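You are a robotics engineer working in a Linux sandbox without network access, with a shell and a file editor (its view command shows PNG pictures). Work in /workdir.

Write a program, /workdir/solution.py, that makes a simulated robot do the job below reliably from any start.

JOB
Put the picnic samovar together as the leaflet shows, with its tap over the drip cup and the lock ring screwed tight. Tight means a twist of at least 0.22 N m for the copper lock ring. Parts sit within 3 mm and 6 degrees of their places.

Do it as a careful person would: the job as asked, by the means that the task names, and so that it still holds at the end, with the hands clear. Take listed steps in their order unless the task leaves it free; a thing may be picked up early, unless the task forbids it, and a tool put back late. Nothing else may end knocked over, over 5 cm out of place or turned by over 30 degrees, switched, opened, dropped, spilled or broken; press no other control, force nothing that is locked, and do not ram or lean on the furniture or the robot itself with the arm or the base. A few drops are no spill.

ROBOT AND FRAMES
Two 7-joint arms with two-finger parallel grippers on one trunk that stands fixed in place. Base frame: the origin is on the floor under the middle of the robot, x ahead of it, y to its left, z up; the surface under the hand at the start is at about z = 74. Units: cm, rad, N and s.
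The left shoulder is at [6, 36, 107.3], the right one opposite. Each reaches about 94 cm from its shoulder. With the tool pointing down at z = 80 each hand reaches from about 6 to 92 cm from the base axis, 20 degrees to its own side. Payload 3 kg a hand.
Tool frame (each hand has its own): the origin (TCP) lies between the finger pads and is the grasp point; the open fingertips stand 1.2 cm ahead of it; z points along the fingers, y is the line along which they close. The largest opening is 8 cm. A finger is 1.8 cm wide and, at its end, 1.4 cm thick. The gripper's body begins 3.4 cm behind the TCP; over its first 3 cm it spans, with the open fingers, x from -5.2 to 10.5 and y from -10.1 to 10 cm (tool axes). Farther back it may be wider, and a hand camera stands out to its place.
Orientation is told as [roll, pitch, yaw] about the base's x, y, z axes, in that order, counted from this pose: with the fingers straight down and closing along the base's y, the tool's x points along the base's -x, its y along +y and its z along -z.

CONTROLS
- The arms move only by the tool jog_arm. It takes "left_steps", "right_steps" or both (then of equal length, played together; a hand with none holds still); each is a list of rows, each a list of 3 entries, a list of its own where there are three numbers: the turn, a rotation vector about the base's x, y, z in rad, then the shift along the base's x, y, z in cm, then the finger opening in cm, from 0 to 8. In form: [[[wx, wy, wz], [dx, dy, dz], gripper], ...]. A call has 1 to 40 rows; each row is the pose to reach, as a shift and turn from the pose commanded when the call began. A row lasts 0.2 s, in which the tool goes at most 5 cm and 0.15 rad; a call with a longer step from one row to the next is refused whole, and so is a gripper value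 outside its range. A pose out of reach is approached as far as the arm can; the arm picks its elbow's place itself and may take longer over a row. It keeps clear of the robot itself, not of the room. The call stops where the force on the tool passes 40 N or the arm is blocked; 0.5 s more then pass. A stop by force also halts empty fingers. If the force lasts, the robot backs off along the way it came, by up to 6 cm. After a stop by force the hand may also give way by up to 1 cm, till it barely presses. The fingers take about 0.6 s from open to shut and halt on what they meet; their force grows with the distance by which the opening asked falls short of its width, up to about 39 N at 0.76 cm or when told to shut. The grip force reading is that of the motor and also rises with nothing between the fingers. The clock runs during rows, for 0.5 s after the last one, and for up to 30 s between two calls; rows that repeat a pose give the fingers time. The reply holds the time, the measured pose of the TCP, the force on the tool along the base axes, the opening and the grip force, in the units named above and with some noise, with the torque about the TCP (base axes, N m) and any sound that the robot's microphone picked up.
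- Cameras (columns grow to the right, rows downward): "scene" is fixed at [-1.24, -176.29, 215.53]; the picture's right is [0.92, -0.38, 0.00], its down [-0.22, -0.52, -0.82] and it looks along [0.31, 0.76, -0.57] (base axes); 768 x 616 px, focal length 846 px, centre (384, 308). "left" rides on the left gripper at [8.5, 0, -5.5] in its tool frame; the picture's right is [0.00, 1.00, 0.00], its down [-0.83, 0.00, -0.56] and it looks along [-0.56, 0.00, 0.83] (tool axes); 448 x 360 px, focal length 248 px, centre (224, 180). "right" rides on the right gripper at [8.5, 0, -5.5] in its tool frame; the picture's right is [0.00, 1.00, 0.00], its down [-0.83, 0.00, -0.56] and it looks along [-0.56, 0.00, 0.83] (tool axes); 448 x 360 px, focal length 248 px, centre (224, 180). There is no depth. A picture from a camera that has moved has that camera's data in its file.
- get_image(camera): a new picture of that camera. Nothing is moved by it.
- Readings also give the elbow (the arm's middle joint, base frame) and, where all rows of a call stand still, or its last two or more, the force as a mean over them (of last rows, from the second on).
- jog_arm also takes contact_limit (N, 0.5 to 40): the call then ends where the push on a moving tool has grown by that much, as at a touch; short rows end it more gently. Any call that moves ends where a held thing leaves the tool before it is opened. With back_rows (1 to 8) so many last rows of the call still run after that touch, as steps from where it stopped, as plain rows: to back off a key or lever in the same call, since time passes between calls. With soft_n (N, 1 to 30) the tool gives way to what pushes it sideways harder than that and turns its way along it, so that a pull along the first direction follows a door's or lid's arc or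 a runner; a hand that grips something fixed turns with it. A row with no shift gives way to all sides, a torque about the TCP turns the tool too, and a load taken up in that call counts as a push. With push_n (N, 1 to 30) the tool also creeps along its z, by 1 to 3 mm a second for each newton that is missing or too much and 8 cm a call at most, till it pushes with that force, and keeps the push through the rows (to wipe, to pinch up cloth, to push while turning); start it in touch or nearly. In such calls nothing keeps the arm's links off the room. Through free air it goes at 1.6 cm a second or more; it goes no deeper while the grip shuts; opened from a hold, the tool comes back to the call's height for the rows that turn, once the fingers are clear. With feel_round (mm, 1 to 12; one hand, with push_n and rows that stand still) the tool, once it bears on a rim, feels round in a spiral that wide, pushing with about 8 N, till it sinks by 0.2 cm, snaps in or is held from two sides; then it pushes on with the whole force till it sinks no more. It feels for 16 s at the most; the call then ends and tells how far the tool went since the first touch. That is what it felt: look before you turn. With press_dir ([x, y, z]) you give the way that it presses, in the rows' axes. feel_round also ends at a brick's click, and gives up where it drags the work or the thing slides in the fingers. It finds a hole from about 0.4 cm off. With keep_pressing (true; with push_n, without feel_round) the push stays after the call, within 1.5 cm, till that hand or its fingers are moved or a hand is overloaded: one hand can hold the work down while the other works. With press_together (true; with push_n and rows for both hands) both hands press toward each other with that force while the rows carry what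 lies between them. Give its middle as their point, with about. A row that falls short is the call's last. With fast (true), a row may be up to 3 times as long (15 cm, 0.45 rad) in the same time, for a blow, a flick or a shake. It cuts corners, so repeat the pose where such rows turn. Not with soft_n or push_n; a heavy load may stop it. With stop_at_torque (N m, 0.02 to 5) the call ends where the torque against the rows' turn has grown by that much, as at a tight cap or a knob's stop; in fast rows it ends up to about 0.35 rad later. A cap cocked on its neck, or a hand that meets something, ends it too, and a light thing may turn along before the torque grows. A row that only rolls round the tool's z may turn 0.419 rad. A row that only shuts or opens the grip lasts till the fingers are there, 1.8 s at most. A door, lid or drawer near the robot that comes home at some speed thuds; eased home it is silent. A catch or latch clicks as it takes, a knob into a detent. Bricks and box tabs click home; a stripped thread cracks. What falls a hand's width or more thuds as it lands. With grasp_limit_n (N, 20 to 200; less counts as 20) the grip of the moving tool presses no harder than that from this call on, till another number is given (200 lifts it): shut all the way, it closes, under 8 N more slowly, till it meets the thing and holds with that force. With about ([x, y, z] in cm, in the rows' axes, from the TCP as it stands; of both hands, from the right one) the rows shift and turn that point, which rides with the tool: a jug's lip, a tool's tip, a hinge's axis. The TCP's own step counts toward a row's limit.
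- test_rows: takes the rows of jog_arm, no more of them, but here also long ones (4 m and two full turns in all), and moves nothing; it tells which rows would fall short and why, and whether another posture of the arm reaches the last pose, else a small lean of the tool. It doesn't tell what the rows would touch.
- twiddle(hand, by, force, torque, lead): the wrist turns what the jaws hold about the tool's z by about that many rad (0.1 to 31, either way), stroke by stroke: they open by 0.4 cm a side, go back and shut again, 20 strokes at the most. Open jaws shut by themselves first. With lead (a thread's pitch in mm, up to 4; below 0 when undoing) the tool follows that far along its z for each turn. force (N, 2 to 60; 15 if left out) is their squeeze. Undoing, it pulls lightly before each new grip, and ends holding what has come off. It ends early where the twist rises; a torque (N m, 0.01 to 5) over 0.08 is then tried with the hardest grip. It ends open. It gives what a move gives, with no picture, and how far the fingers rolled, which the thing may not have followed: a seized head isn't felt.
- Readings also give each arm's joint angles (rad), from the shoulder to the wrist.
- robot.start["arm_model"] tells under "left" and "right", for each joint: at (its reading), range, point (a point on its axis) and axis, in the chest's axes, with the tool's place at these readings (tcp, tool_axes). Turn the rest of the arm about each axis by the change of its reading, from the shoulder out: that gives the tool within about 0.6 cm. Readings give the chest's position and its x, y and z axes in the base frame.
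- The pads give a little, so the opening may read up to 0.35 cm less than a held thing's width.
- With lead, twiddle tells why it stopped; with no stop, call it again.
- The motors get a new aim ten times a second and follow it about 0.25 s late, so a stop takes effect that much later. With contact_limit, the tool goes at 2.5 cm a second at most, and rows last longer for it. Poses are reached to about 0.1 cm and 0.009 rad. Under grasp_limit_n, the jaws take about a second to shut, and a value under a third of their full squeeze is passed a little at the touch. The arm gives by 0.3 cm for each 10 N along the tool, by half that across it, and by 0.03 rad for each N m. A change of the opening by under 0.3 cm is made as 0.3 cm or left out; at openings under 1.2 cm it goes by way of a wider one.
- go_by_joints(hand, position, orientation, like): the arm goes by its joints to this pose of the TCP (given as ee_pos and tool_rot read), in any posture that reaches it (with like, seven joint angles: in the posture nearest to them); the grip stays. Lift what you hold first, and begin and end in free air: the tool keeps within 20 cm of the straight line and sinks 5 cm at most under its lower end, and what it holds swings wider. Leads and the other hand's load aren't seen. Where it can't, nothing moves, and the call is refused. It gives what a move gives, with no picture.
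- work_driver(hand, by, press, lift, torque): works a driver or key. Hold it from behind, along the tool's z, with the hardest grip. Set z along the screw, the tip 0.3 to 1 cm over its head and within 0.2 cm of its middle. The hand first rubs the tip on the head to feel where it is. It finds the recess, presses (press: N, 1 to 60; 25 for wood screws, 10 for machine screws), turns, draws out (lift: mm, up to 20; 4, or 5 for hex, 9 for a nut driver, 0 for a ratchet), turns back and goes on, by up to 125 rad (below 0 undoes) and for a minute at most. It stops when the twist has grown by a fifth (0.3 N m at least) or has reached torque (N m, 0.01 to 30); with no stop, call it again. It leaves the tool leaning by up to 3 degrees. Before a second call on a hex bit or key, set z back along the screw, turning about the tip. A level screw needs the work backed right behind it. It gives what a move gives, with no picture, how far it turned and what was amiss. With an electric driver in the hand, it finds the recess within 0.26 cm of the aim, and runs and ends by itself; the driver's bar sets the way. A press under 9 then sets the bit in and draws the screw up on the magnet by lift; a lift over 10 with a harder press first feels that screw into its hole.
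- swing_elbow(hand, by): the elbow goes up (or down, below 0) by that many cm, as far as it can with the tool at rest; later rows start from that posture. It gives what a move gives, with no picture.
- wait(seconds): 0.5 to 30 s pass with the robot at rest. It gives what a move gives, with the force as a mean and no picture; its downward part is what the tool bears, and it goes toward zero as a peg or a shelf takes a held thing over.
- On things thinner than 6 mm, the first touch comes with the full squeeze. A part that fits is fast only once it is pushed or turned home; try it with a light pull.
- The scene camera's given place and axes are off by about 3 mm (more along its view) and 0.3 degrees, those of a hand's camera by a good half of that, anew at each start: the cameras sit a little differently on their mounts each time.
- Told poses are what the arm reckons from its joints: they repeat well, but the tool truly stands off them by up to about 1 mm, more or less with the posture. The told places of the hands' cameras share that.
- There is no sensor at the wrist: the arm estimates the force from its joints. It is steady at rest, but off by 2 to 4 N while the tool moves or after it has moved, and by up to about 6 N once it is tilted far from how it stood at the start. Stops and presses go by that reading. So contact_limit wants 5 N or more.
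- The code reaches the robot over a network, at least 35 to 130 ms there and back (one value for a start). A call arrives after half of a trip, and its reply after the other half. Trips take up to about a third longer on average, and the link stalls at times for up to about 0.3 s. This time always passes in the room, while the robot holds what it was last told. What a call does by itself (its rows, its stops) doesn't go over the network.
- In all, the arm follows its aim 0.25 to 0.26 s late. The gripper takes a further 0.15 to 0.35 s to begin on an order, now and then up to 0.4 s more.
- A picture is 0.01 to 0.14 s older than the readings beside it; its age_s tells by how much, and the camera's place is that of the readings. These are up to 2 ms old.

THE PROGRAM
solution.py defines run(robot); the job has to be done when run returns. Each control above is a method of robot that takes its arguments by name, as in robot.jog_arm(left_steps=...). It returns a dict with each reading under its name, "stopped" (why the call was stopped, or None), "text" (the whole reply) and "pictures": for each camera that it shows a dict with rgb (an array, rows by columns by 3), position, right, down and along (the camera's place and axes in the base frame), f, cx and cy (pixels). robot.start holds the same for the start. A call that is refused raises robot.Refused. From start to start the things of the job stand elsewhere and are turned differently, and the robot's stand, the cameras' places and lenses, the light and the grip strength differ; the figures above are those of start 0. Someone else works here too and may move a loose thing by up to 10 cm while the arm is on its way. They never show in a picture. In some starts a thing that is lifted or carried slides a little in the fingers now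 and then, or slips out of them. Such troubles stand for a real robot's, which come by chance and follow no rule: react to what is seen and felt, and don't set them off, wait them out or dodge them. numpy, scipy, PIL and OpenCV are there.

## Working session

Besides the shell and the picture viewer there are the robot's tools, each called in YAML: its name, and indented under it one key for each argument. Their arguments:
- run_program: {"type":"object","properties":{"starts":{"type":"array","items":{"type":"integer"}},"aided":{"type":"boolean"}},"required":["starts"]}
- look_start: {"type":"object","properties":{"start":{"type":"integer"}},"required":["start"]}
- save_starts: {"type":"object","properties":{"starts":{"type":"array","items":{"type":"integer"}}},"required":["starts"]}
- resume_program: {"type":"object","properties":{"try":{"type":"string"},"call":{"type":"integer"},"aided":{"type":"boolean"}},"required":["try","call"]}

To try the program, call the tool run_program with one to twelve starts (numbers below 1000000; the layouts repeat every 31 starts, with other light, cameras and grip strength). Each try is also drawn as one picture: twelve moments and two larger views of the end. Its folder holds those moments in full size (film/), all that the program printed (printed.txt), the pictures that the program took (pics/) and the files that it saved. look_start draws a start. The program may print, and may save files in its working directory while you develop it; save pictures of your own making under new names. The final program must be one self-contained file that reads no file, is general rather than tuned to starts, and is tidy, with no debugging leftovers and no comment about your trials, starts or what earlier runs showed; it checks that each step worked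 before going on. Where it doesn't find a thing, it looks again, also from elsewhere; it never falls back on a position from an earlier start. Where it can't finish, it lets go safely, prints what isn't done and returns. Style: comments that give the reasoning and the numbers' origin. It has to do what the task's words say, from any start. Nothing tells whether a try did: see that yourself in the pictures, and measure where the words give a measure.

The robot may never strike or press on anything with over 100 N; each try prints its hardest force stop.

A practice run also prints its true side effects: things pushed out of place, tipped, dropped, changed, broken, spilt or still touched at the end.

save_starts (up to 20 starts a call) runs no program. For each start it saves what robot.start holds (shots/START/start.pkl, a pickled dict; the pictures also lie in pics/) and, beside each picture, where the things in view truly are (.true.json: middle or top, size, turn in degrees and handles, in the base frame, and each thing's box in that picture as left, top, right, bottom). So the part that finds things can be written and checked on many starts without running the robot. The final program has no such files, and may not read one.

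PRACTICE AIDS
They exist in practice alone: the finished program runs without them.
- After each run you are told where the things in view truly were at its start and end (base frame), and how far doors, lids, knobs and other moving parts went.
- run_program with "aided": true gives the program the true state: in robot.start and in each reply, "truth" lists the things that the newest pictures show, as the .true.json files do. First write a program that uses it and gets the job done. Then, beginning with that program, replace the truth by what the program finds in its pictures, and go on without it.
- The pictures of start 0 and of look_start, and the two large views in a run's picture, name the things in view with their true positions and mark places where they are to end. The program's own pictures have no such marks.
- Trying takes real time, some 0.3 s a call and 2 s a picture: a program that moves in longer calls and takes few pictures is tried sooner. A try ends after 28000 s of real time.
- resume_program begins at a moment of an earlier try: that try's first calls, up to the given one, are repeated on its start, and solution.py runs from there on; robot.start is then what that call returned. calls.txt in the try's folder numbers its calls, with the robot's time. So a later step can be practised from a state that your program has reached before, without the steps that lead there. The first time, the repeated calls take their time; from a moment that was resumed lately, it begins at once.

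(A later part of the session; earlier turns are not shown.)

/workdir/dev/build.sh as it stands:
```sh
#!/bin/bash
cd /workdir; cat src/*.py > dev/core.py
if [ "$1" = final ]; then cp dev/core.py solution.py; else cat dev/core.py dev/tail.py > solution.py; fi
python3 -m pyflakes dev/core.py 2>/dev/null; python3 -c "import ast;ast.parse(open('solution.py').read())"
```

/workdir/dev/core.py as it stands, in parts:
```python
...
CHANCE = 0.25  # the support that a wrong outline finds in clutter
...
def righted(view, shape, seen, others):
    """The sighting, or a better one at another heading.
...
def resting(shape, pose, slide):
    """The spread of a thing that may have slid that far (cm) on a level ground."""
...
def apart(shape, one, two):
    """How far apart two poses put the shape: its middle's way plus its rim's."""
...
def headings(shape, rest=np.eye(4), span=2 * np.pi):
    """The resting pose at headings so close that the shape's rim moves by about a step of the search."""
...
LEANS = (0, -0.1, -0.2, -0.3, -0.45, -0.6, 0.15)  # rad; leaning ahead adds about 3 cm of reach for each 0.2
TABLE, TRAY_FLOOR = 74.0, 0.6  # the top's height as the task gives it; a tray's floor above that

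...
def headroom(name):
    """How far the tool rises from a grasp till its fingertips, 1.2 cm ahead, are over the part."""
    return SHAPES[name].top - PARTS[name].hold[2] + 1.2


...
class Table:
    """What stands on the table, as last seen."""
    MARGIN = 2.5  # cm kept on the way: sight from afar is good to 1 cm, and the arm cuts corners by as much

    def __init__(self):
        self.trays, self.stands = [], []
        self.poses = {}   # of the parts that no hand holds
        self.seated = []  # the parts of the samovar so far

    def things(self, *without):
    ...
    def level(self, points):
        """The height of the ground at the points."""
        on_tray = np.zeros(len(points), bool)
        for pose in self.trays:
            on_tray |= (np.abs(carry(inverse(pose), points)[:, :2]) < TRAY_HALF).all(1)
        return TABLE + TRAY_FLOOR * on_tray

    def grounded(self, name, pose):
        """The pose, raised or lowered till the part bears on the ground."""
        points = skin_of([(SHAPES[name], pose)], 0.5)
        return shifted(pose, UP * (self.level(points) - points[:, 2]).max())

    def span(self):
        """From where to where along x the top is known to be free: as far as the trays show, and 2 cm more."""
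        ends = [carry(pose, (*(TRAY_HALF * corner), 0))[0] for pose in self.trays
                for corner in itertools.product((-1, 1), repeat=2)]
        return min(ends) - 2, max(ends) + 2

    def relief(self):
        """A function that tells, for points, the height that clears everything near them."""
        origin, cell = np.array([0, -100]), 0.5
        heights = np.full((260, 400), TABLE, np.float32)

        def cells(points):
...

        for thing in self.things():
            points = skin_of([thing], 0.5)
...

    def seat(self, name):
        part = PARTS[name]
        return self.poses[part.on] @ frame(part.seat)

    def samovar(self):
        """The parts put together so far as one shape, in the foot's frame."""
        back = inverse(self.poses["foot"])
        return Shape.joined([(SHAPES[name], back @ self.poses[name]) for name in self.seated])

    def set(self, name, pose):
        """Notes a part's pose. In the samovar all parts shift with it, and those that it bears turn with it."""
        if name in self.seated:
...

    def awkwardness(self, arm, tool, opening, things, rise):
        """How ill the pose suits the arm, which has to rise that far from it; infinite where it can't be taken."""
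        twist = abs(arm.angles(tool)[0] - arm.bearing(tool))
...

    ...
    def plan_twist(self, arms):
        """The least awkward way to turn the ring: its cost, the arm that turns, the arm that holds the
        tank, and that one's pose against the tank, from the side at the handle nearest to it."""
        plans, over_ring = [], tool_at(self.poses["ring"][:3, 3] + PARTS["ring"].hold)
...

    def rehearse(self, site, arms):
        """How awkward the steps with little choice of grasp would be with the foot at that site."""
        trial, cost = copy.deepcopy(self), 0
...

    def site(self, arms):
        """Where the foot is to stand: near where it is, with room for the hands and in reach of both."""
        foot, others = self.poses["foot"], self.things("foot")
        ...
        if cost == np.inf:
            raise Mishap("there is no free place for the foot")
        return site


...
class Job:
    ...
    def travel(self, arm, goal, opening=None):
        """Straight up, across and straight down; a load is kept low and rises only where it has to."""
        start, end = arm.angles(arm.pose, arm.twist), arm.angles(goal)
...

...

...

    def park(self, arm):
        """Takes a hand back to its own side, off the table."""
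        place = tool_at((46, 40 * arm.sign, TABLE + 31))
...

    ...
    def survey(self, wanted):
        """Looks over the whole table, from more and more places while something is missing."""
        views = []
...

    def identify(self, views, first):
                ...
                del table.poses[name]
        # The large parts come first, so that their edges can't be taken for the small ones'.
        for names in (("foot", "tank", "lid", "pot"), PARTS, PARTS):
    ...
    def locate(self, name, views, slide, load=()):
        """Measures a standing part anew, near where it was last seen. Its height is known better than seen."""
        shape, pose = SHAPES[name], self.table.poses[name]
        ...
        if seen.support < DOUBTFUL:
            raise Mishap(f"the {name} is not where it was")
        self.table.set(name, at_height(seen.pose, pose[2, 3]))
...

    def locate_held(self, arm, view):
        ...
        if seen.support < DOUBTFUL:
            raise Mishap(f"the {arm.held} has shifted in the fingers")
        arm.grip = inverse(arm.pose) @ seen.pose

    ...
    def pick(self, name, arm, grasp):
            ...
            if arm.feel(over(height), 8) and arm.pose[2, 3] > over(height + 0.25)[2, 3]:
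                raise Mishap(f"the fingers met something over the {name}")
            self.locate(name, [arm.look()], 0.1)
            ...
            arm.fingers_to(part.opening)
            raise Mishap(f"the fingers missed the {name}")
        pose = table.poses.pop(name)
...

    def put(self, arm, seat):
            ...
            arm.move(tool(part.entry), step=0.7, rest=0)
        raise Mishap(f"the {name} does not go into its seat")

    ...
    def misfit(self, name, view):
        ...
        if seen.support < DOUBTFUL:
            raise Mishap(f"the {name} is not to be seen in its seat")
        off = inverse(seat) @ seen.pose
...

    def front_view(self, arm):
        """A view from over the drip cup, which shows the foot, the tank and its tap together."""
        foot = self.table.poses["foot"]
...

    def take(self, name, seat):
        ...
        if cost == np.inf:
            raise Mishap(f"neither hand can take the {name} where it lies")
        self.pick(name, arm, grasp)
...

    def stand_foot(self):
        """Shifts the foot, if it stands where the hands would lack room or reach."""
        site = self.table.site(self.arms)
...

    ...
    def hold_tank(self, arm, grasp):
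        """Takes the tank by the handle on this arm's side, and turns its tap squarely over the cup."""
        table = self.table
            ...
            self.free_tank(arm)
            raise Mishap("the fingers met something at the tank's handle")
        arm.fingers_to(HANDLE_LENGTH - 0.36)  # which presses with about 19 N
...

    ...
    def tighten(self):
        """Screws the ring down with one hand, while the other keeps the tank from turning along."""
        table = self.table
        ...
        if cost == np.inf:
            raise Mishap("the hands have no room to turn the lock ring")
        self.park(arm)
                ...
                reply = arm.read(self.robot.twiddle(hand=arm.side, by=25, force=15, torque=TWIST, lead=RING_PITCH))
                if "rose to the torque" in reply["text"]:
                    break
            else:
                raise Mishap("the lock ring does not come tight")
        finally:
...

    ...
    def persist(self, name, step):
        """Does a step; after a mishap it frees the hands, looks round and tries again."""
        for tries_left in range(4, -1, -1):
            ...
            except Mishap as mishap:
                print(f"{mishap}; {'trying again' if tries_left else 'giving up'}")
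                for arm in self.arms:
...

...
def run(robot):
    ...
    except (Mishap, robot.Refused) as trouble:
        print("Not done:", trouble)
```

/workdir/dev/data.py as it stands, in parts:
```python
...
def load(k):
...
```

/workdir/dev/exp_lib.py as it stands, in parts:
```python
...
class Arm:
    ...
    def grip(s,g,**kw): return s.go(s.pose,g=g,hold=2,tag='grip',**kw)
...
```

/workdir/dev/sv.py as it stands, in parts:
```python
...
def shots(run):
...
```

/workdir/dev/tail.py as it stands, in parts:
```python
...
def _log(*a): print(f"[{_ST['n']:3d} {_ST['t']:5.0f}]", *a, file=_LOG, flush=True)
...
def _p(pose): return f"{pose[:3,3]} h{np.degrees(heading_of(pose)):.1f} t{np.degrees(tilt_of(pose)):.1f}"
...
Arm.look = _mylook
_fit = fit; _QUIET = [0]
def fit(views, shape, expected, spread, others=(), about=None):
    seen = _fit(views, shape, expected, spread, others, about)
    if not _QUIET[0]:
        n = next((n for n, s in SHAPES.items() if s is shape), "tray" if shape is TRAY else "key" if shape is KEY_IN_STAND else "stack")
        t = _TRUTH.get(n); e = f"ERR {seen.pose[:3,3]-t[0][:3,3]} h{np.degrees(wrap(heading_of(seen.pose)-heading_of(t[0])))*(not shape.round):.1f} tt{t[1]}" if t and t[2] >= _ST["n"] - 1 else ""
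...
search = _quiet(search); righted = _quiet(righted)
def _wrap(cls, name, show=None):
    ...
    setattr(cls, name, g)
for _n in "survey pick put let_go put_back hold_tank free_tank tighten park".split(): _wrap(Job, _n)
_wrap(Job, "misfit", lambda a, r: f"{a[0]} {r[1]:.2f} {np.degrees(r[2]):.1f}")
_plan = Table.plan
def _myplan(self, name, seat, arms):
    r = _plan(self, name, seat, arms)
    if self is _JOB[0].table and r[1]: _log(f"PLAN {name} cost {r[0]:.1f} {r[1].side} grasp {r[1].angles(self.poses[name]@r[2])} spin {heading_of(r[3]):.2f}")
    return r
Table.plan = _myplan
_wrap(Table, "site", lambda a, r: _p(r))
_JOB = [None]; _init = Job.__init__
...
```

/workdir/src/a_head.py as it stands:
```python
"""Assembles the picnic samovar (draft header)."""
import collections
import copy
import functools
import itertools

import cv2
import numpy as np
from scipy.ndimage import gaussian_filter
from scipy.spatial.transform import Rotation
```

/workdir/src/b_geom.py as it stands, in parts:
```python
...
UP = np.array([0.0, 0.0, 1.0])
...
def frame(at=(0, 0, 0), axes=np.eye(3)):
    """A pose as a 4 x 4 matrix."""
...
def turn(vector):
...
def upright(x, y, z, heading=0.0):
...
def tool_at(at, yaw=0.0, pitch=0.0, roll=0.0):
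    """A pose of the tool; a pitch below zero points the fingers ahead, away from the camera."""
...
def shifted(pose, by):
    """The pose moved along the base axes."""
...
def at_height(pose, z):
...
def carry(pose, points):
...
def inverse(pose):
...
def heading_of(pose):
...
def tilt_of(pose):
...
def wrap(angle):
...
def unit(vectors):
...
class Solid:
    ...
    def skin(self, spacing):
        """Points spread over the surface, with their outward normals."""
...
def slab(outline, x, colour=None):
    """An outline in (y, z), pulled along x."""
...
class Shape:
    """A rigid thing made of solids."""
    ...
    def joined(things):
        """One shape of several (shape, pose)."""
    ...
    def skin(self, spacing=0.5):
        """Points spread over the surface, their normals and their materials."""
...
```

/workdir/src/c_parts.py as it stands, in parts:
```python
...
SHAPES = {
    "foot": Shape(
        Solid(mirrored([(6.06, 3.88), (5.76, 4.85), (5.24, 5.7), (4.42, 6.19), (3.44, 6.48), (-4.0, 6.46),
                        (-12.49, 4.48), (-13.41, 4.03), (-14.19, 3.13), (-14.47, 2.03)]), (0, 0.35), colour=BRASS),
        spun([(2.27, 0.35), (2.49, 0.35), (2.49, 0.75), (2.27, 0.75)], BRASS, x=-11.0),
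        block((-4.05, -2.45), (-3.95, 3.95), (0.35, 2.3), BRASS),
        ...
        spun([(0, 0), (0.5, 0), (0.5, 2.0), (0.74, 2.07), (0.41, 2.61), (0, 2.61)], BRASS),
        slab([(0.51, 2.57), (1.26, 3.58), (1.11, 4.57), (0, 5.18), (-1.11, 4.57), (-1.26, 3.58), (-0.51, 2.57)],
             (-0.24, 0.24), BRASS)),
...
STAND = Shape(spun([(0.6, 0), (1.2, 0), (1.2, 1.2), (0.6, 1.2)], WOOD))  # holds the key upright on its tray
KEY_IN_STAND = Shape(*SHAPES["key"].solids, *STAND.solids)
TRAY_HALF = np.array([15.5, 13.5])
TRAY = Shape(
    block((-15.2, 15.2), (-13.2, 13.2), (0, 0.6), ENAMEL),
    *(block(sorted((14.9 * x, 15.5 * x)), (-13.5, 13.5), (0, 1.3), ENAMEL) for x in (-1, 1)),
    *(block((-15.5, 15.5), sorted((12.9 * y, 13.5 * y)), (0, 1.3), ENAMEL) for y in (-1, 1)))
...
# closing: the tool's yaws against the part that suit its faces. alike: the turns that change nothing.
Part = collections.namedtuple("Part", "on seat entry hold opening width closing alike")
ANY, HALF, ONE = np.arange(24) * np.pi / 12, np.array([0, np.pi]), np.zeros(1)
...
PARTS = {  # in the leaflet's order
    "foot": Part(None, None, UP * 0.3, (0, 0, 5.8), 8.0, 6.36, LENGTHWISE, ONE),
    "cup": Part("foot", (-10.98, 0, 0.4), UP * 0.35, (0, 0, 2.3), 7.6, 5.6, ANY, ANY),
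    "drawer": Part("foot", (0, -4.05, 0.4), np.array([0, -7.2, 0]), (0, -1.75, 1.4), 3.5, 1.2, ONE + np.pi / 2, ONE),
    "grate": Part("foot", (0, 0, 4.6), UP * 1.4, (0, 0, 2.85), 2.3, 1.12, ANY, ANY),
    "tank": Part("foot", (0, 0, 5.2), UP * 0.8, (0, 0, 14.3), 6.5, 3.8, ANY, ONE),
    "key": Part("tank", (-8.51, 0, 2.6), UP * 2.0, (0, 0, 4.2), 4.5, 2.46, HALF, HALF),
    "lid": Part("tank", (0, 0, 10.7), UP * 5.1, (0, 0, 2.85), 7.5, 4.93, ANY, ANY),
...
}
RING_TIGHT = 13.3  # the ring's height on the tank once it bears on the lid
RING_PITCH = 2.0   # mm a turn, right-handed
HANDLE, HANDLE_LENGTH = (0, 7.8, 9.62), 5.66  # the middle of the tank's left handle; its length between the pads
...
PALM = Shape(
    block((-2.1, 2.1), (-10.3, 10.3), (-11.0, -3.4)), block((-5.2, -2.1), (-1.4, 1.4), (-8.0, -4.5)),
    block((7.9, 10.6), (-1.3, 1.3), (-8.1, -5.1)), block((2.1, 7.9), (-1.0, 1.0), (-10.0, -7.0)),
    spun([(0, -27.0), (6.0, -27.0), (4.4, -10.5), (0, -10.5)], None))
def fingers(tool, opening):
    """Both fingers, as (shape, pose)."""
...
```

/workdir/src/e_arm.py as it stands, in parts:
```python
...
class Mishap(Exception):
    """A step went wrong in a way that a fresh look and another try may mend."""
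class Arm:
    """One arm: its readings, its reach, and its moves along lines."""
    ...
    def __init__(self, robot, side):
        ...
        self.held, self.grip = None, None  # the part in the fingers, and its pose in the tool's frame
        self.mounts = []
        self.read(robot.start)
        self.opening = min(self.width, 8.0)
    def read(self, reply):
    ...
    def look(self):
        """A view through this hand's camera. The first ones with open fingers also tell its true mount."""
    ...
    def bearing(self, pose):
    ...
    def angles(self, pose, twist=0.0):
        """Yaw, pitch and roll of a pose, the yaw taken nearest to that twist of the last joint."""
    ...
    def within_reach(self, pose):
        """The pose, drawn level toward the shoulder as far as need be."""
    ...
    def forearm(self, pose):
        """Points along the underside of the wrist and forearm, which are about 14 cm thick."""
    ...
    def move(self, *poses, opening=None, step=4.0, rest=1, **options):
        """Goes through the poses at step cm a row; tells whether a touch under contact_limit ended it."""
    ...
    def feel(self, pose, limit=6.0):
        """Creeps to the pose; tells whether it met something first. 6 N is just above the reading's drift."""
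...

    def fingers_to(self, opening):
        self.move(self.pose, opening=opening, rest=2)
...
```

View /workdir/dev/a.png

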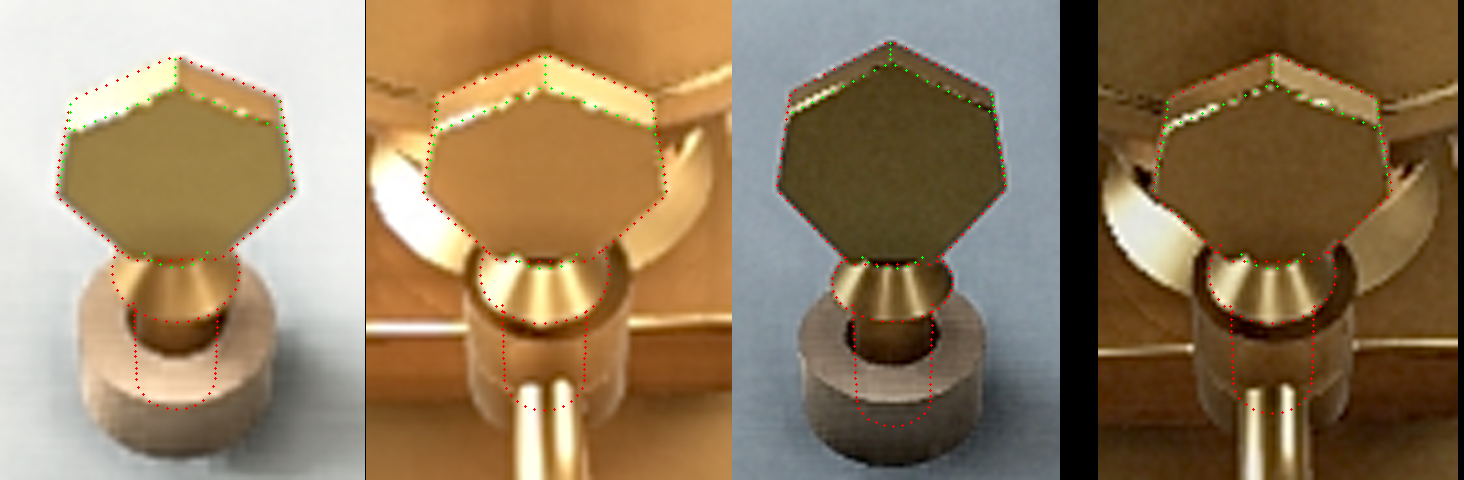

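```bash
cd /workdir && python3 - <<'E'
def sub(f,a,b):
    s=open(f).read(); assert s.count(a)==1,(f,a,s.count(a)); open(f,'w').write(s.replace(a,b))
C='src/c_parts.py'
sub(C,'slab([(0.51, 2.57), (1.26, 3.58), (1.11, 4.57), (0, 5.18), (-1.11, 4.57), (-1.26, 3.58), (-0.51, 2.57)],','slab([(0.5, 2.55), (1.28, 3.61), (1.1, 4.57), (0, 5.18), (-1.1, 4.57), (-1.28, 3.61), (-0.5, 2.55)],')
sub(C,'''Part = collections.namedtuple("Part", "on seat entry hold opening width closing alike")''','''# cants: tips of the closing line. The key's bow has seven sides and rolls between level pads; tipped
# by the slope of a side, one pad lies on that side and the other on the corner opposite.
Part = collections.namedtuple("Part", "on seat entry hold opening width closing alike cants", defaults=[(0,)])''')
sub(C,'(0, 0, 4.2), 4.5, 2.46, HALF, HALF)','(0, 0, 3.75), 4.5, 2.46, HALF, HALF, (-0.18, 0.18))')
sub(C,'''RING_TIGHT = 13.3''','''LOOKALIKES = ("cup", "ring", "crown")  # all round, 5.6 to 5.8 cm wide and of a warm colour
RING_TIGHT = 13.3''')
E
cat > src/f_table.py <<'E'
# ---------------------------------------------------------------- the table

LEANS = (0, -0.1, -0.2, -0.3, -0.45, -0.6, 0.15)  # rad; leaning ahead adds about 3 cm of reach for each 0.2
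TABLE, TRAY_FLOOR = 74.0, 0.6  # the top's height as the task gives it; a tray's floor above that

# grasp: the tool's pose against the part. spin: the part's turn in its seat.
Plan = collections.namedtuple("Plan", "cost arm grasp opening spin")
NO_PLAN = Plan(np.inf, None, None, None, None)


def skin_of(things, spacing):
    return np.concatenate([carry(pose, shape.skin(spacing)[0]) for shape, pose in things])


def distances(points, things):
    """How far each point is from the things, told up to 3 cm."""
    least = np.full(len(points), 3.0)
    for shape, pose in things:
        near = np.linalg.norm(points - carry(pose, shape.middle), axis=1) < shape.radius + 3
        if near.any():
            least[near] = np.minimum(least[near], shape.distance(carry(inverse(pose), points[near])))
    return least


def clearance(points, things):
    return distances(points, things).min()


def headroom(name):
    """How far the tool rises from a grasp till its fingertips, 1.2 cm ahead, are over the part."""
    return SHAPES[name].top - PARTS[name].hold[2] + 1.2


def bears(lower, upper):
    return upper is not None and (upper == lower or bears(lower, PARTS[upper].on))


class Table:
    """What stands on the table, as last seen."""
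    MARGIN = 2.5  # cm kept on the way: sight from afar is good to 1 cm, and the arm cuts corners by as much

    def __init__(self):
        self.trays, self.stands = [], []
        self.poses = {}   # of the parts that no hand holds
        self.seated = []  # the parts of the samovar so far

    def things(self, *without):
        return ([(TRAY, pose) for pose in self.trays] + [(STAND, pose) for pose in self.stands]
                + [(SHAPES[name], pose) for name, pose in self.poses.items() if name not in without])

    def loose(self):
        return [name for name in self.poses if name not in self.seated]

    def imagine(self, without=(), **poses):
        """A copy of the table with some parts gone or elsewhere."""
        table = copy.copy(self)
        table.poses = {name: pose for name, pose in {**self.poses, **poses}.items() if name not in without}
        return table

    def level(self, points):
        """The height of the ground at the points."""
        on_tray = np.zeros(len(points), bool)
        for pose in self.trays:
            on_tray |= (np.abs(carry(inverse(pose), points)[:, :2]) < TRAY_HALF).all(1)
        return TABLE + TRAY_FLOOR * on_tray

    def grounded(self, name, pose):
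        """The pose, raised or lowered till the part bears on the ground."""
        points = skin_of([(SHAPES[name], pose)], 0.5)
        return shifted(pose, UP * (self.level(points) - points[:, 2]).max())

    def taken(self, name, pose):
        """Whether the part would pass through another one there, more than by a touch."""
        parts = [(SHAPES[other], self.poses[other]) for other in self.poses if other != name]
        return (distances(skin_of([(SHAPES[name], pose)], 0.5), parts) < 0.05).mean() > 0.04

    def span(self):
        """From where to where along x the top is known to be free: as far as the trays show, and 2 cm more."""
        ends = [carry(pose, (*(TRAY_HALF * corner), 0))[0] for pose in self.trays
                for corner in itertools.product((-1, 1), repeat=2)]
        return min(ends) - 2, max(ends) + 2

    def relief(self):
        """A function that tells, for points, the height that clears everything near them."""
        origin, cell = np.array([0, -100]), 0.5
        heights = np.full((260, 400), TABLE, np.float32)

        def cells(points):
            return tuple(np.clip((points[:, :2] - origin) / cell, 0, np.array(heights.shape) - 1).astype(int).T)

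        for thing in self.things():
            points = skin_of([thing], 0.5)
            np.maximum.at(heights, cells(points), points[:, 2])
        across = int(2 * self.MARGIN / cell) + 1
        heights = cv2.dilate(heights, cv2.getStructuringElement(cv2.MORPH_ELLIPSE, (across, across)))
        return lambda points: heights[cells(points)] + self.MARGIN

    def seat(self, name):
        """Where the part belongs; of the turns that change nothing, the one nearest to how it stands."""
        part = PARTS[name]
        seat = self.poses[part.on] @ frame(part.seat)
        askew = wrap(heading_of(self.poses.get(name, seat)) - heading_of(seat) - part.alike)
        return seat @ upright(0, 0, 0, part.alike[np.abs(askew).argmin()])

    def samovar(self):
        """The parts put together so far as one shape, in the foot's frame."""
        back = inverse(self.poses["foot"])
        return Shape.joined([(SHAPES[name], back @ self.poses[name]) for name in self.seated])

    def set(self, name, pose):
        """Notes a part's pose. In the samovar all parts shift with it, and those that it bears turn with it."""
        if name in self.seated:
            old = self.poses[name]
            for other in self.seated:
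                self.poses[other] = (pose @ inverse(old) @ self.poses[other] if bears(name, other)
                                     else shifted(self.poses[other], pose[:3, 3] - old[:3, 3]))
        self.poses[name] = pose

    def awkwardness(self, arm, tool, opening, things, rise):
        """How ill the pose suits the arm, which has to rise that far from it; infinite where it can't be taken."""
        twist = abs(arm.angles(tool)[0] - arm.bearing(tool))
        spare = min(arm.spare(tool), arm.spare(shifted(tool, UP * rise)))
        if twist > arm.TWIST or spare < 0.4:
            return np.inf
        tips = skin_of(fingers(tool, opening), 0.4)
        body = np.r_[skin_of([(PALM, tool)], 0.8), arm.forearm(tool)]
        # The fingers have to pass close by; the rest of the hand is less well known, and kept farther off.
        gaps = np.array([clearance(tips, things), clearance(body, things), body[:, 2].min() - TABLE])
        if (gaps < [0.0, 0.35, 1.0]).any():
            return np.inf
        beyond = body[body[:, 2] < TABLE + 25, 0].max(initial=0) - self.span()[1]  # the leaflet stands there
        return (3 * (np.maximum([1.0, 2.0, 2.0] - gaps, 0) ** 2).sum() + 0.3 * max(0, 3 - spare) ** 2
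                + 0.4 * twist ** 2 + 0.2 * max(0, beyond) ** 2)

    def plan(self, name, goal, arms, cramped=False):
        """The least awkward way to move a part to the goal.

        Where it is cramped, the fingers open less and take the part higher up, over a tray's rim."""
        part, pose, others = PARTS[name], self.poses[name], self.things(name)
        stops = [goal] if part.entry[2] else [goal, goal @ frame(part.entry)]
        opening, best = min(part.opening, part.width + 0.9) if cramped else part.opening, NO_PLAN
        for lean, cant, arm in itertools.product(LEANS, part.cants, arms):
            toll = 4 * abs(lean) + 12 * lean ** 2
            if toll > best.cost:
                continue
            # A lean lowers a corner of the 1.8 cm wide fingertips; the grasp rises by as much.
            rise = 0.9 * abs(np.sin(lean)) - 1.2 * (1 - np.cos(lean)) + 0.6 * (cramped and name == "drawer")
            grasps = [upright(*(part.hold + UP * rise), yaw) @ frame(axes=turn([cant, 0, 0])) @ tool_at(0, 0, lean)
                      for yaw in part.closing]
            picks = [self.awkwardness(arm, pose @ grasp, opening, self.things(), 3) for grasp in grasps]
            if toll + min(picks) >= best.cost:
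                continue
            puts = [sum(self.awkwardness(arm, stop @ grasp, opening, others, part.entry[2] + 3) for stop in stops)
                    for grasp in grasps]
            for (i, one), (j, two) in itertools.product(enumerate(part.closing), repeat=2):
                if toll + picks[i] + puts[j] < best.cost and np.abs(wrap(two - one - part.alike)).min() < 1e-6:
                    best = Plan(toll + picks[i] + puts[j], arm, grasps[i], opening, upright(0, 0, 0, two - one))
        return best

    def plan_twist(self, arms):
        """The least awkward way to turn the ring: its cost, the arm that turns, the arm that holds the
        tank, and that one's pose against the tank, from the side at the handle nearest to it."""
        plans, over_ring = [], tool_at(self.poses["ring"][:3, 3] + PARTS["ring"].hold)
        for (turner, holder), lean in itertools.product((arms, arms[::-1]), (-1.1, -1.0, -0.9)):
            grasp = tool_at(np.multiply(HANDLE, (1, holder.sign, 1)), -holder.sign * np.pi / 2, lean)
            cost = sum(self.awkwardness(holder, self.poses["tank"] @ grasp @ frame((0, 0, -back)), 8,
                                        self.things("tank"), 0) for back in (0, 6))
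            # The turning hand has to point straight down, so it can't lean for more reach.
            spare = turner.spare(over_ring)
            cost += 5 * (lean + 1.1) + (2 * max(0, 2 - spare) ** 2 if spare > 0.3 else np.inf)
            plans.append((cost, turner, holder, grasp))
        return min(plans, key=lambda plan: plan[0])

    def rehearse(self, site, arms):
        """How awkward the steps with little choice of grasp would be with the foot at that site."""
        trial, cost = self.imagine(foot=site), 0
        for name in ("cup", "drawer", "grate", "tank", "key", "lid", "ring"):
            if name in ("drawer", "key") and name in self.loose():
                cost += trial.plan(name, trial.seat(name), arms).cost
            trial.poses[name] = trial.seat(name)
        return cost + trial.plan_twist(arms)[0]

    def site(self, arms):
        """Where the foot is to stand: near where it is, with room for the hands and in reach of both."""
        foot, others = self.poses["foot"], self.things("foot", *self.seated)
        drawer = frame(np.add(PARTS["drawer"].seat, PARTS["drawer"].entry))
        room = skin_of([(SHAPES["foot"], np.eye(4)), (SHAPES["drawer"], drawer)], 0.7)
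        front = min(self.span()[0], carry(foot, room)[:, 0].min())
        sites = []
        for dx, dy, swing in itertools.product(*(np.arange(-n, n + 1) * step for n, step in ((12, 1.5), (12, 1.5), (4, 0.12)))):
            site = upright(foot[0, 3] + dx, foot[1, 3] + dy, TABLE, heading_of(foot) + swing)
            spare = min(arm.spare(tool_at(site[:3, 3] + 22 * UP)) for arm in arms)
            cost = 0.5 * np.hypot(dx, dy) + 4 * abs(swing) + 5 * bool(dx or dy or swing)
            sites.append((cost + max(0, 1 - spare) ** 2 + 15 * max(0, abs(heading_of(site)) - 0.25), site))
        rehearsed = []
        for cost, site in sorted(sites, key=lambda entry: entry[0]):
            points = carry(site, room)
            if points[:, 0].min() >= front - 1e-6 and clearance(points, others) > 1.3:
                rehearsed.append((cost + self.rehearse(site, arms), site))
                if sum(entry[0] < np.inf for entry in rehearsed) == 20 or len(rehearsed) == 300:
                    break
        cost, site = min(rehearsed, key=lambda entry: entry[0], default=(np.inf, None))
        if cost == np.inf:
            raise Mishap("there is no free place for the foot")
        return site

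    def aside(self, name, goal, arms):
        """A loose part that keeps the hands from moving this one, and a free spot for it."""
        movable = [other for other in self.loose() if other not in (name, "key")]  # the key needs its stand
        # The large parts are left standing where that will do.
        gone = set(movable)
        for other in sorted(movable, key=lambda other: -SHAPES[other].radius):
            if self.imagine(gone - {other}).plan(name, goal, arms).arm:
                gone.remove(other)
        if self.imagine(gone).plan(name, goal, arms).arm:
            for other in sorted(gone, key=lambda other: SHAPES[other].radius):
                for spot in itertools.islice(self.spots(other), 40):
                    if (self.plan(other, spot, arms, cramped=True).arm
                            and self.imagine(gone - {other}, **{other: spot}).plan(name, goal, arms).arm):
                        return other, spot
        raise Mishap(f"neither hand can take the {name} where it lies")

    def spots(self, name):
        """Places on a tray's floor with room for the fingers all round the part, the nearest first."""
        pose, shape = self.poses[name], SHAPES[name]
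        parts = [thing for thing in self.things(name) if thing[0] is not TRAY]
        grid = np.array([(x, y, TRAY_FLOOR) for x in np.arange(-12, 13, 2) for y in np.arange(-10, 11, 2)])
        places = [(tray, place) for tray in self.trays for place in carry(tray, grid)]
        for tray, place in sorted(places, key=lambda entry: np.linalg.norm(entry[1] - pose[:3, 3])):
            points = skin_of([(shape, frame(place, pose[:3, :3]))], 0.7)
            if (np.abs(carry(inverse(tray), points)[:, :2]) < TRAY_HALF - 1.5).all() and clearance(points, parts) > 2.5:
                yield frame(place, pose[:3, :3])


E
cat > src/g_job.py <<'E'
# ---------------------------------------------------------------- the job

SURE, DOUBTFUL = 0.42, 0.3  # supports: a part's true outline gets 0.5 to 0.9, a wrong one about CHANCE
# Places of the TCP, 30 cm over the table. The first three show all of it; the others look behind things.
LOOKOUTS = [(60, -32), (60, 30), (60, 1), (64, -52), (64, 52), (70, -16), (70, 16), (50, -12), (50, 12)]
TWIST = 0.35  # N m: well over the 0.22 asked for, and under what the pads can pass on without slipping
ASKEW = np.radians(2.5)  # a part turned by more is set right, which leaves room for the error of sight


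class Job:
    def __init__(self, robot):
        self.robot, self.table = robot, Table()
        self.arms = [Arm(robot, side) for side in ("left", "right")]
        self.site = None  # where the foot was last found to stand well

    # ------------------------------------------------------------ getting about

    def travel(self, arm, goal, opening=None):
        """Straight up, across and straight down; a load is kept low and rises only where it has to."""
        start, end = arm.angles(arm.pose, arm.twist), arm.angles(goal)
        distance = max(np.linalg.norm((goal - arm.pose)[:2, 3]), 12 * np.abs(end - start).max())
        shares = np.linspace(0, 1, int(distance) + 2)
        way = [tool_at(arm.pose[:3, 3] + s * (goal - arm.pose)[:3, 3], *(start + s * (end - start))) for s in shares]
        body = carry(inverse(arm.pose), skin_of(arm.things() + fingers(arm.pose, opening or arm.width), 1.0))
        relief, slope = self.table.relief(), 1.5 if arm.held else 0.3

        def lowest(pose):
            points = np.r_[carry(pose, body), arm.forearm(pose)]
            return pose[2, 3] + (relief(points) - points[:, 2]).max()

        for _ in range(2):  # drawing a pose within reach may bring it over other things
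            needs = np.array([lowest(pose) for pose in way])
            needs[[0, -1]] = np.maximum(needs[[0, -1]], [arm.pose[2, 3], goal[2, 3]])
            heights = (needs - slope * distance * np.abs(shares[:, None] - shares)).max(1)
            way = [arm.within_reach(at_height(pose, z)) for pose, z in zip(way, heights)]
        if way[0][2, 3] > arm.pose[2, 3] + 0.5:
            arm.move(way[0], step=2.0 if arm.held else 3.0, rest=0)
        arm.move(*way[1:], opening=opening, step=3.0 if arm.held else 4.0, rest=0)
        arm.move(goal, step=2.0)

    def park(self, arm):
        """Takes a hand back to its own side, off the table."""
        place = tool_at((46, 40 * arm.sign, TABLE + 31))
        if np.linalg.norm((place - arm.pose)[:3, 3]) > 3:
            self.travel(arm, place)

    def other(self, arm):
        return self.arms[arm is self.arms[0]]

    def hover(self, name, plan):
        """Brings the open fingers 5 cm over a part, the other hand being out of the way."""
        self.park(self.other(plan.arm))
        place = shifted(self.table.poses[name] @ plan.grasp, UP * (headroom(name) + 5))
        self.travel(plan.arm, plan.arm.within_reach(place), opening=plan.opening)

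    def front_view(self, arm):
        """A view from over the drip cup, which shows the foot, the tank and its tap together."""
        self.park(self.other(arm))
        self.travel(arm, arm.within_reach(self.table.poses["foot"] @ tool_at((-13, 0, 27))), opening=8)
        return arm.look()

    # ------------------------------------------------------------ finding things

    def survey(self, wanted):
        """Looks over the whole table, from more and more places while something is missing."""
        table, views = self.table, []
        for x, y in LOOKOUTS:
            arm = self.arms[y < 0]
            if np.abs(self.other(arm).pose[1, 3] - y) < 45:
                self.park(self.other(arm))
            place = tool_at((x, y, TABLE + 30))
            while clearance(skin_of([(PALM, place), *fingers(place, 8)], 1.0), table.things()) < 2:
                place = shifted(place, (-1, 0, 1))
            self.travel(arm, arm.within_reach(place), opening=8)
            views.append(arm.look())
            if len(views) >= 3:
                fresh = views if len(views) == 3 else views[-1:]
                self.find_trays(views, fresh)
                if fresh is views:
                    self.confirm(views)
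                self.find_parts(views, fresh)
                if len(table.poses) == len(PARTS) and len(table.trays) >= 2:
                    return
        if not table.trays:
            raise Mishap("the trays are nowhere to be seen")
        for name in ("foot", wanted):
            if name not in table.poses:
                raise Mishap(f"the {name} is nowhere to be seen")

    def find_trays(self, views, fresh):
        trays = self.table.trays = self.table.trays * (fresh is not views)
        for view in fresh:
            merit, pose = search(view, TRAY, headings(TRAY, span=np.pi), lambda points: TABLE, [])
            if merit > SURE and all(np.linalg.norm((pose - tray)[:2, 3]) > 20 for tray in trays):
                trays.append(at_height(fit(views, TRAY, pose, resting(TRAY, pose, 0.4)).pose, TABLE))

    def confirm(self, views):
        """Finds the samovar again, and forgets the loose parts that are not where they were."""
        table = self.table
        if table.seated:
            shape, pose, others = table.samovar(), table.poses["foot"], table.things(*table.seated)
            seen = fit(views, shape, pose, resting(shape, pose, 0.4), others)
            if seen.support < SURE:
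                merit, pose = max((search(view, shape, headings(shape), table.level, []) for view in views),
                                  key=lambda entry: entry[0])
                if merit > seen.support:
                    seen = fit(views, shape, pose, resting(shape, pose, 0.4), others)
            table.set("foot", at_height(seen.pose, TABLE))
        for name in table.loose():
            pose = table.poses.pop(name)
            seen = fit(views, SHAPES[name], pose, resting(SHAPES[name], pose, 0.2), table.things())
            if seen.support > SURE and seen.share > 0.3:
                table.poses[name] = at_height(seen.pose, pose[2, 3])

    def find_parts(self, views, fresh):
        """Searches the fresh views for the missing parts, and judges what it finds by all views."""
        table = self.table
        # The large parts come first, so that their edges can't be taken for the small ones'.
        for names in (("foot", "tank", "lid", "pot"), PARTS, PARTS):
            found = []
            for name, view in itertools.product([name for name in names if name not in table.poses], fresh):
                table.stands = table.stands * (name != "key")
                shape = KEY_IN_STAND if name == "key" else SHAPES[name]
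                rests = headings(shape, span=np.pi if name == "key" else 2 * np.pi)
                merit, pose = search(view, shape, rests, table.level, table.things())
                if merit > SURE:
                    seen = fit(views, shape, pose, resting(shape, pose, 0.2), table.things())
                    found.append((merit + 2 * seen.support, name, table.grounded(name, seen.pose)))
            for _, name, pose in sorted(found, key=lambda entry: -entry[0]):
                if name not in table.poses and not table.taken(name, pose):
                    table.poses[name] = pose
                    table.stands += [pose] * (name == "key")

    def locate(self, name, views, slide, load=()):
        """Measures a standing part anew, near where it was last seen. Its height is known better than seen."""
        shape, pose = SHAPES[name], self.table.poses[name]
        seen = fit(views, shape, pose, resting(shape, pose, slide), [*self.table.things(name), *load])
        if seen.share > 0.15:  # else it is too well hidden to tell anything
            if seen.support < DOUBTFUL:
                raise Mishap(f"the {name} is not where it was")
            self.table.set(name, at_height(seen.pose, pose[2, 3]))
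        return seen

    def recognise(self, name, view):
        """Makes sure from close by of what was seen from afar: which part it is, and which way it faces."""
        table = self.table
        seen, others = self.locate(name, [view], 0.35), table.things(name)
        pose = table.poses[name]
        if name in ("tank", "pot") and name not in table.seated:
            table.poses[name] = at_height(righted(view, SHAPES[name], seen, others).pose, pose[2, 3])
        for rival in LOOKALIKES * (name in LOOKALIKES and name not in table.seated):
            if rival != name and rival not in table.seated:
                better = fit([view], SHAPES[rival], pose, resting(SHAPES[rival], pose, 0.5), others)
                if better.support > seen.support + 0.15:
                    table.poses[rival] = table.grounded(rival, better.pose)
                    del table.poses[name]
                    raise Mishap(f"what was taken for the {name} is the {rival}")

    def watch(self, view):
        """Makes sure that no part in plain sight has been moved, so that no hand runs into it."""
        for name in {"foot", *self.table.loose()}:
            shape, pose = SHAPES[name], self.table.poses[name]
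            seen = fit([view], shape, pose, resting(shape, pose, 0.25), self.table.things(name))
            if seen.share > 0.7 and seen.support < CHANCE:
                raise Mishap(f"the {name} is not where it was")

    def locate_held(self, arm, view):
        """Measures the held part anew. Between the pads it mostly slides along them and tips round their axis."""
        shape, expected = SHAPES[arm.held], arm.pose @ arm.grip
        firm, slid = (fit([view], shape, expected, spread, self.table.things(), about=arm.pose)
                      for spread in ([0.06, 0.04, 0.06, 0.005, 0.01, 0.01],
                                     [0.35, 0.05, 0.45, 0.2 / shape.radius, 0.1, 0.04]))
        # While it sits firmly, its height is known better from where it was taken than by sight.
        seen = firm._replace(pose=at_height(firm.pose, expected[2, 3]))
        if slid.support > firm.support + 0.06 or abs(firm.pose[2, 3] - expected[2, 3]) > 0.25:
            seen = slid
        if seen.support < DOUBTFUL:
            raise Mishap(f"the {arm.held} has shifted in the fingers")
        arm.grip = inverse(arm.pose) @ seen.pose

    # ------------------------------------------------------------ taking and placing

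    def take(self, name, goal):
        """Grasps a part so that it can go to the goal, after moving aside what is in the way."""
        table = self.table
        for _ in range(5):
            plan = table.plan(name, goal, self.arms)
            plan = plan if plan.arm else table.plan(name, goal, self.arms, cramped=True)
            if not plan.arm:
                self.shift(*table.aside(name, goal, self.arms))
                continue
            self.hover(name, plan)
            expected = table.poses[name]
            self.recognise(name, plan.arm.look())
            if apart(SHAPES[name], expected, table.poses[name]) < 1.0:
                self.grasp(name, plan)
                return plan
        raise Mishap(f"the {name} can't be got at")

    def grasp(self, name, plan):
        table, part, arm = self.table, PARTS[name], plan.arm

        def over(height):
            return arm.within_reach(shifted(table.poses[name] @ plan.grasp, UP * height))

        # Someone may move the part at any time, so it is looked for again just over it and between the fingers.
        for height in (headroom(name) + 0.8, 0):
            if arm.feel(over(height), 8) and arm.pose[2, 3] > over(height + 0.25)[2, 3]:
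                raise Mishap(f"the fingers met something over the {name}")
            view = arm.look()
            self.locate(name, [view], 0.1)
        self.watch(view)
        if np.linalg.norm((over(0) - arm.pose)[:3, 3]) > 0.15:
            arm.feel(over(0), 8)
        arm.fingers_to(0)
        if abs(arm.width - part.width) > 0.3:
            arm.fingers_to(plan.opening)
            raise Mishap(f"the fingers missed the {name}")
        pose = table.poses[name]
        arm.held, arm.grip, arm.source = name, inverse(arm.pose) @ pose, (pose, arm.pose, plan.opening)
        arm.grip[1, 3] -= carry(arm.grip, part.hold)[1]  # closing has drawn it to the middle between the pads
        if name not in table.seated:
            del table.poses[name]

    def let_go(self, arm, z):
        """Opens the fingers and draws them up; the part settles upright at that height."""
        name, pose = arm.held, arm.pose @ arm.grip
        self.table.set(name, upright(*pose[:2, 3], z, heading_of(pose)))
        arm.held = None
        arm.fingers_to(arm.source[2])
        arm.move(shifted(arm.pose, UP * 0.5), arm.within_reach(shifted(arm.pose, UP * (headroom(name) + 4))), step=1.5)

    def set_down(self, arm, tool, z):
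        """Lowers the held part with the tool at that pose, till the ground bears it."""
        arm.move(arm.within_reach(shifted(tool, UP * 1.2)), step=0.7)
        arm.feel(arm.within_reach(shifted(tool, UP * -0.6)), 12 if arm.held == "foot" else 6)  # the foot weighs 13 N
        self.let_go(arm, z)

    def shift(self, name, spot):
        """Moves a part to another place on the table."""
        plan = self.take(name, spot)
        arm, tool = plan.arm, spot @ plan.spin @ inverse(plan.arm.grip)
        arm.lift()
        if name == "foot":  # it stays between the trays, and passes over their rims at this height
            arm.move(arm.within_reach(shifted(tool, UP * 2.0)), step=1.0)
        else:
            self.travel(arm, arm.within_reach(shifted(tool, UP * 2.5)))
        self.set_down(arm, tool, spot[2, 3])

    def put_back(self, arm):
        """Sets the held part down where it came from, upright again if the arm can make up for a tip."""
        home, tool, _ = arm.source
        if self.table.awkwardness(arm, home @ inverse(arm.grip), arm.width, self.table.things(arm.held), 2) < np.inf:
            tool = home @ inverse(arm.grip)
        if arm.held not in self.table.seated:
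            self.travel(arm, arm.within_reach(shifted(tool, UP * 2.5)))
        self.set_down(arm, tool, home[2, 3])

    def put(self, arm, spin):
        """Brings the held part into its seat, measuring both anew on the way down."""
        table, name, part = self.table, arm.held, PARTS[arm.held]
        inward, views = -unit(part.entry), []
        # A part that stops on its seat's rim is short by the entry's whole depth; heights are known to 0.15 cm.
        home = np.clip(np.linalg.norm(part.entry) / 3, 0.2, 0.3)
        # The drawer is slid in 0.08 cm over its floor, which is half of its play.
        start, lift = (0.4 * UP, 0 * UP) if part.entry[2] else (0.08 * UP, 0.08 * UP)

        def tool(offset):
            return table.poses[part.on] @ frame(part.seat + offset) @ spin @ inverse(arm.grip)

        def way():
            return table.poses[part.on][:3, :3] @ inward

        def is_home():
            return (tool(0 * UP) - arm.pose)[:3, 3] @ way() < home

        def measure(slide):
            views.append(arm.look())
            self.locate_held(arm, views[-1])
            self.locate(part.on, views[-2:], slide, [(SHAPES[name], arm.pose @ arm.grip)])

        self.travel(arm, arm.within_reach(tool(part.entry + 3.5 * UP)))
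        measure(0.2)
        for attempt in range(3):
            arm.move(tool(part.entry + 0.9 * UP), step=1.0)
            measure(0.08)
            arm.move(tool(part.entry + start), step=0.5)
            for limit in (6, 10):
                arm.feel(tool(0.6 * inward + lift), limit)
                if is_home():
                    return
            if attempt:
                arm.move(arm.pose, rest=3, push_n=10, feel_round=3, press_dir=way().tolist())
                if is_home():
                    return
            arm.move(tool(part.entry + start), step=0.7, rest=0)
        raise Mishap(f"the {name} does not go into its seat")

    # ------------------------------------------------------------ the leaflet's steps

    def misfit(self, name, view, seat=None):
        """How far (cm) and by what tilt (rad) the view shows a part off its seat, and how far it is turned."""
        table, shape = self.table, SHAPES[name]
        self.locate(PARTS[name].on, [view], 0.1)
        seat = table.seat(name) if seat is None else seat
        spread = [0.15, 0.15, 0.15, 0.02, 0.02, 1e-4 if shape.round else 0.4 / shape.radius]
        seen = fit([view], shape, seat, spread, table.things(name))
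        if seen.support < SURE:
            raise Mishap(f"the {name} is not to be seen in its seat")
        table.poses[name] = upright(*seen.pose[:2, 3], seat[2, 3], heading_of(seen.pose))
        off = inverse(seat) @ seen.pose
        return np.linalg.norm(off[:3, 3]), tilt_of(off), abs(heading_of(off))

    def inspect(self, name, arm):
        """Looks at a part from over it, and turns it in its seat while it is askew."""
        table = self.table
        for turns_left in (2, 1, 0):
            view = self.front_view(arm) if name == "tank" else arm.look()
            distance, tilt, askew = self.misfit(name, view)
            # The task allows 0.3 cm and 6 degrees; a part that sits in its seat has less than half that play.
            if distance > 0.35 or tilt > 0.07:
                table.poses[name] = shifted(table.poses[name], UP * 0.0)
                raise Mishap(f"the {name} sits {distance:.1f} cm and {np.degrees(tilt):.0f} degrees off its seat")
            if askew < ASKEW or name == "drawer" or (not turns_left and askew < 2 * ASKEW):
                return
            if turns_left:
                arm = self.take(name, table.poses[name]).arm
                square = upright(*(arm.pose @ arm.grip)[:3, 3], heading_of(table.seat(name)))
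                arm.move(square @ inverse(arm.grip), step=0.5)
                self.let_go(arm, table.seat(name)[2, 3])
        raise Mishap(f"the {name} stays askew")

    def stand_foot(self):
        """Shifts the foot, if it stands where the hands would lack room or reach."""
        table = self.table
        if self.site is None or apart(SHAPES["foot"], self.site, table.poses["foot"]) > 1.5:
            site = table.site(self.arms)
            if apart(SHAPES["foot"], site, table.poses["foot"]) > 0.5:
                self.shift("foot", site)
                arm = min(self.arms, key=lambda arm: np.linalg.norm((arm.pose - site)[:2, 3]))
                self.locate("foot", [self.front_view(arm)], 0.3)
            self.site = table.poses["foot"]

    def assemble(self, name):
        table = self.table
        if "tank" not in table.seated:  # till then the foot can still be taken by its socket
            self.stand_foot()
        if name != "foot":
            seat = table.seat(name)
            plan = self.take(name, seat)
            plan.arm.lift()
            self.put(plan.arm, inverse(table.poses[PARTS[name].on] @ frame(PARTS[name].seat)) @ seat @ plan.spin
                     if False else upright(0, 0, 0, heading_of(seat @ plan.spin) - heading_of(table.poses[PARTS[name].on])))
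            self.let_go(plan.arm, seat[2, 3])
            self.inspect(name, plan.arm)
        table.seated.append(name)

    def hold_tank(self, arm, grasp):
        """Takes the tank by the handle on this arm's side, and turns its tap squarely over the cup."""
        table = self.table
        self.travel(arm, table.poses["tank"] @ grasp @ frame((0, 0, -6)), opening=8)
        self.locate("tank", [arm.look()], 0.25)
        tool = table.poses["tank"] @ grasp
        arm.move(tool @ frame((0, 0, -3)), step=1.5, rest=0)
        if arm.feel(tool, 8) and np.linalg.norm((tool - arm.pose)[:3, 3]) > 0.6:
            raise Mishap("the fingers met something at the tank's handle")
        arm.fingers_to(HANDLE_LENGTH - 0.36)  # which presses with about 19 N
        if abs(arm.width - HANDLE_LENGTH) > 0.2:
            raise Mishap("the fingers missed the tank's handle")
        square = upright(*table.poses["tank"][:3, 3], heading_of(table.poses["foot"]))
        arm.move(square @ grasp, step=0.3)
        table.set("tank", square)

    def free_tank(self, arm):
        arm.fingers_to(8)
        arm.move(arm.pose @ frame((0, 0, -6)), step=1.5, rest=0)
        self.park(arm)

    def screw(self, arm, holder):
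        """Turns the ring till the twist comes up, and once more with a fresh grip to see that it stays up."""
        table, grasp = self.table, tool_at(PARTS["ring"].hold)

        def over(height):
            return arm.within_reach(shifted(frame(table.poses["ring"][:3, 3]) @ grasp, UP * height))

        self.travel(arm, over(6), opening=7.5)
        try:
            self.locate("ring", [arm.look()], 0.1, holder.things())
            arm.move(over(2), step=1.5)
            arm.feel(over(0), 8)
            stops = 0
            for _ in range(5):  # the thread has 3 turns, which is 19 rad
                reply = arm.read(self.robot.twiddle(hand=arm.side, by=25, force=15, torque=TWIST, lead=RING_PITCH))
                stops = stops + 1 if "rose to the torque" in reply["text"] else 0
                if stops == 2:
                    return
            raise Mishap("the lock ring does not come tight")
        finally:
            arm.move(shifted(arm.pose, UP * 0.5), arm.within_reach(shifted(arm.pose, UP * 6)), opening=7.5, step=1.5)

    def tighten(self):
        """Screws the ring down with one hand, while the other keeps the tank from turning along."""
        table = self.table
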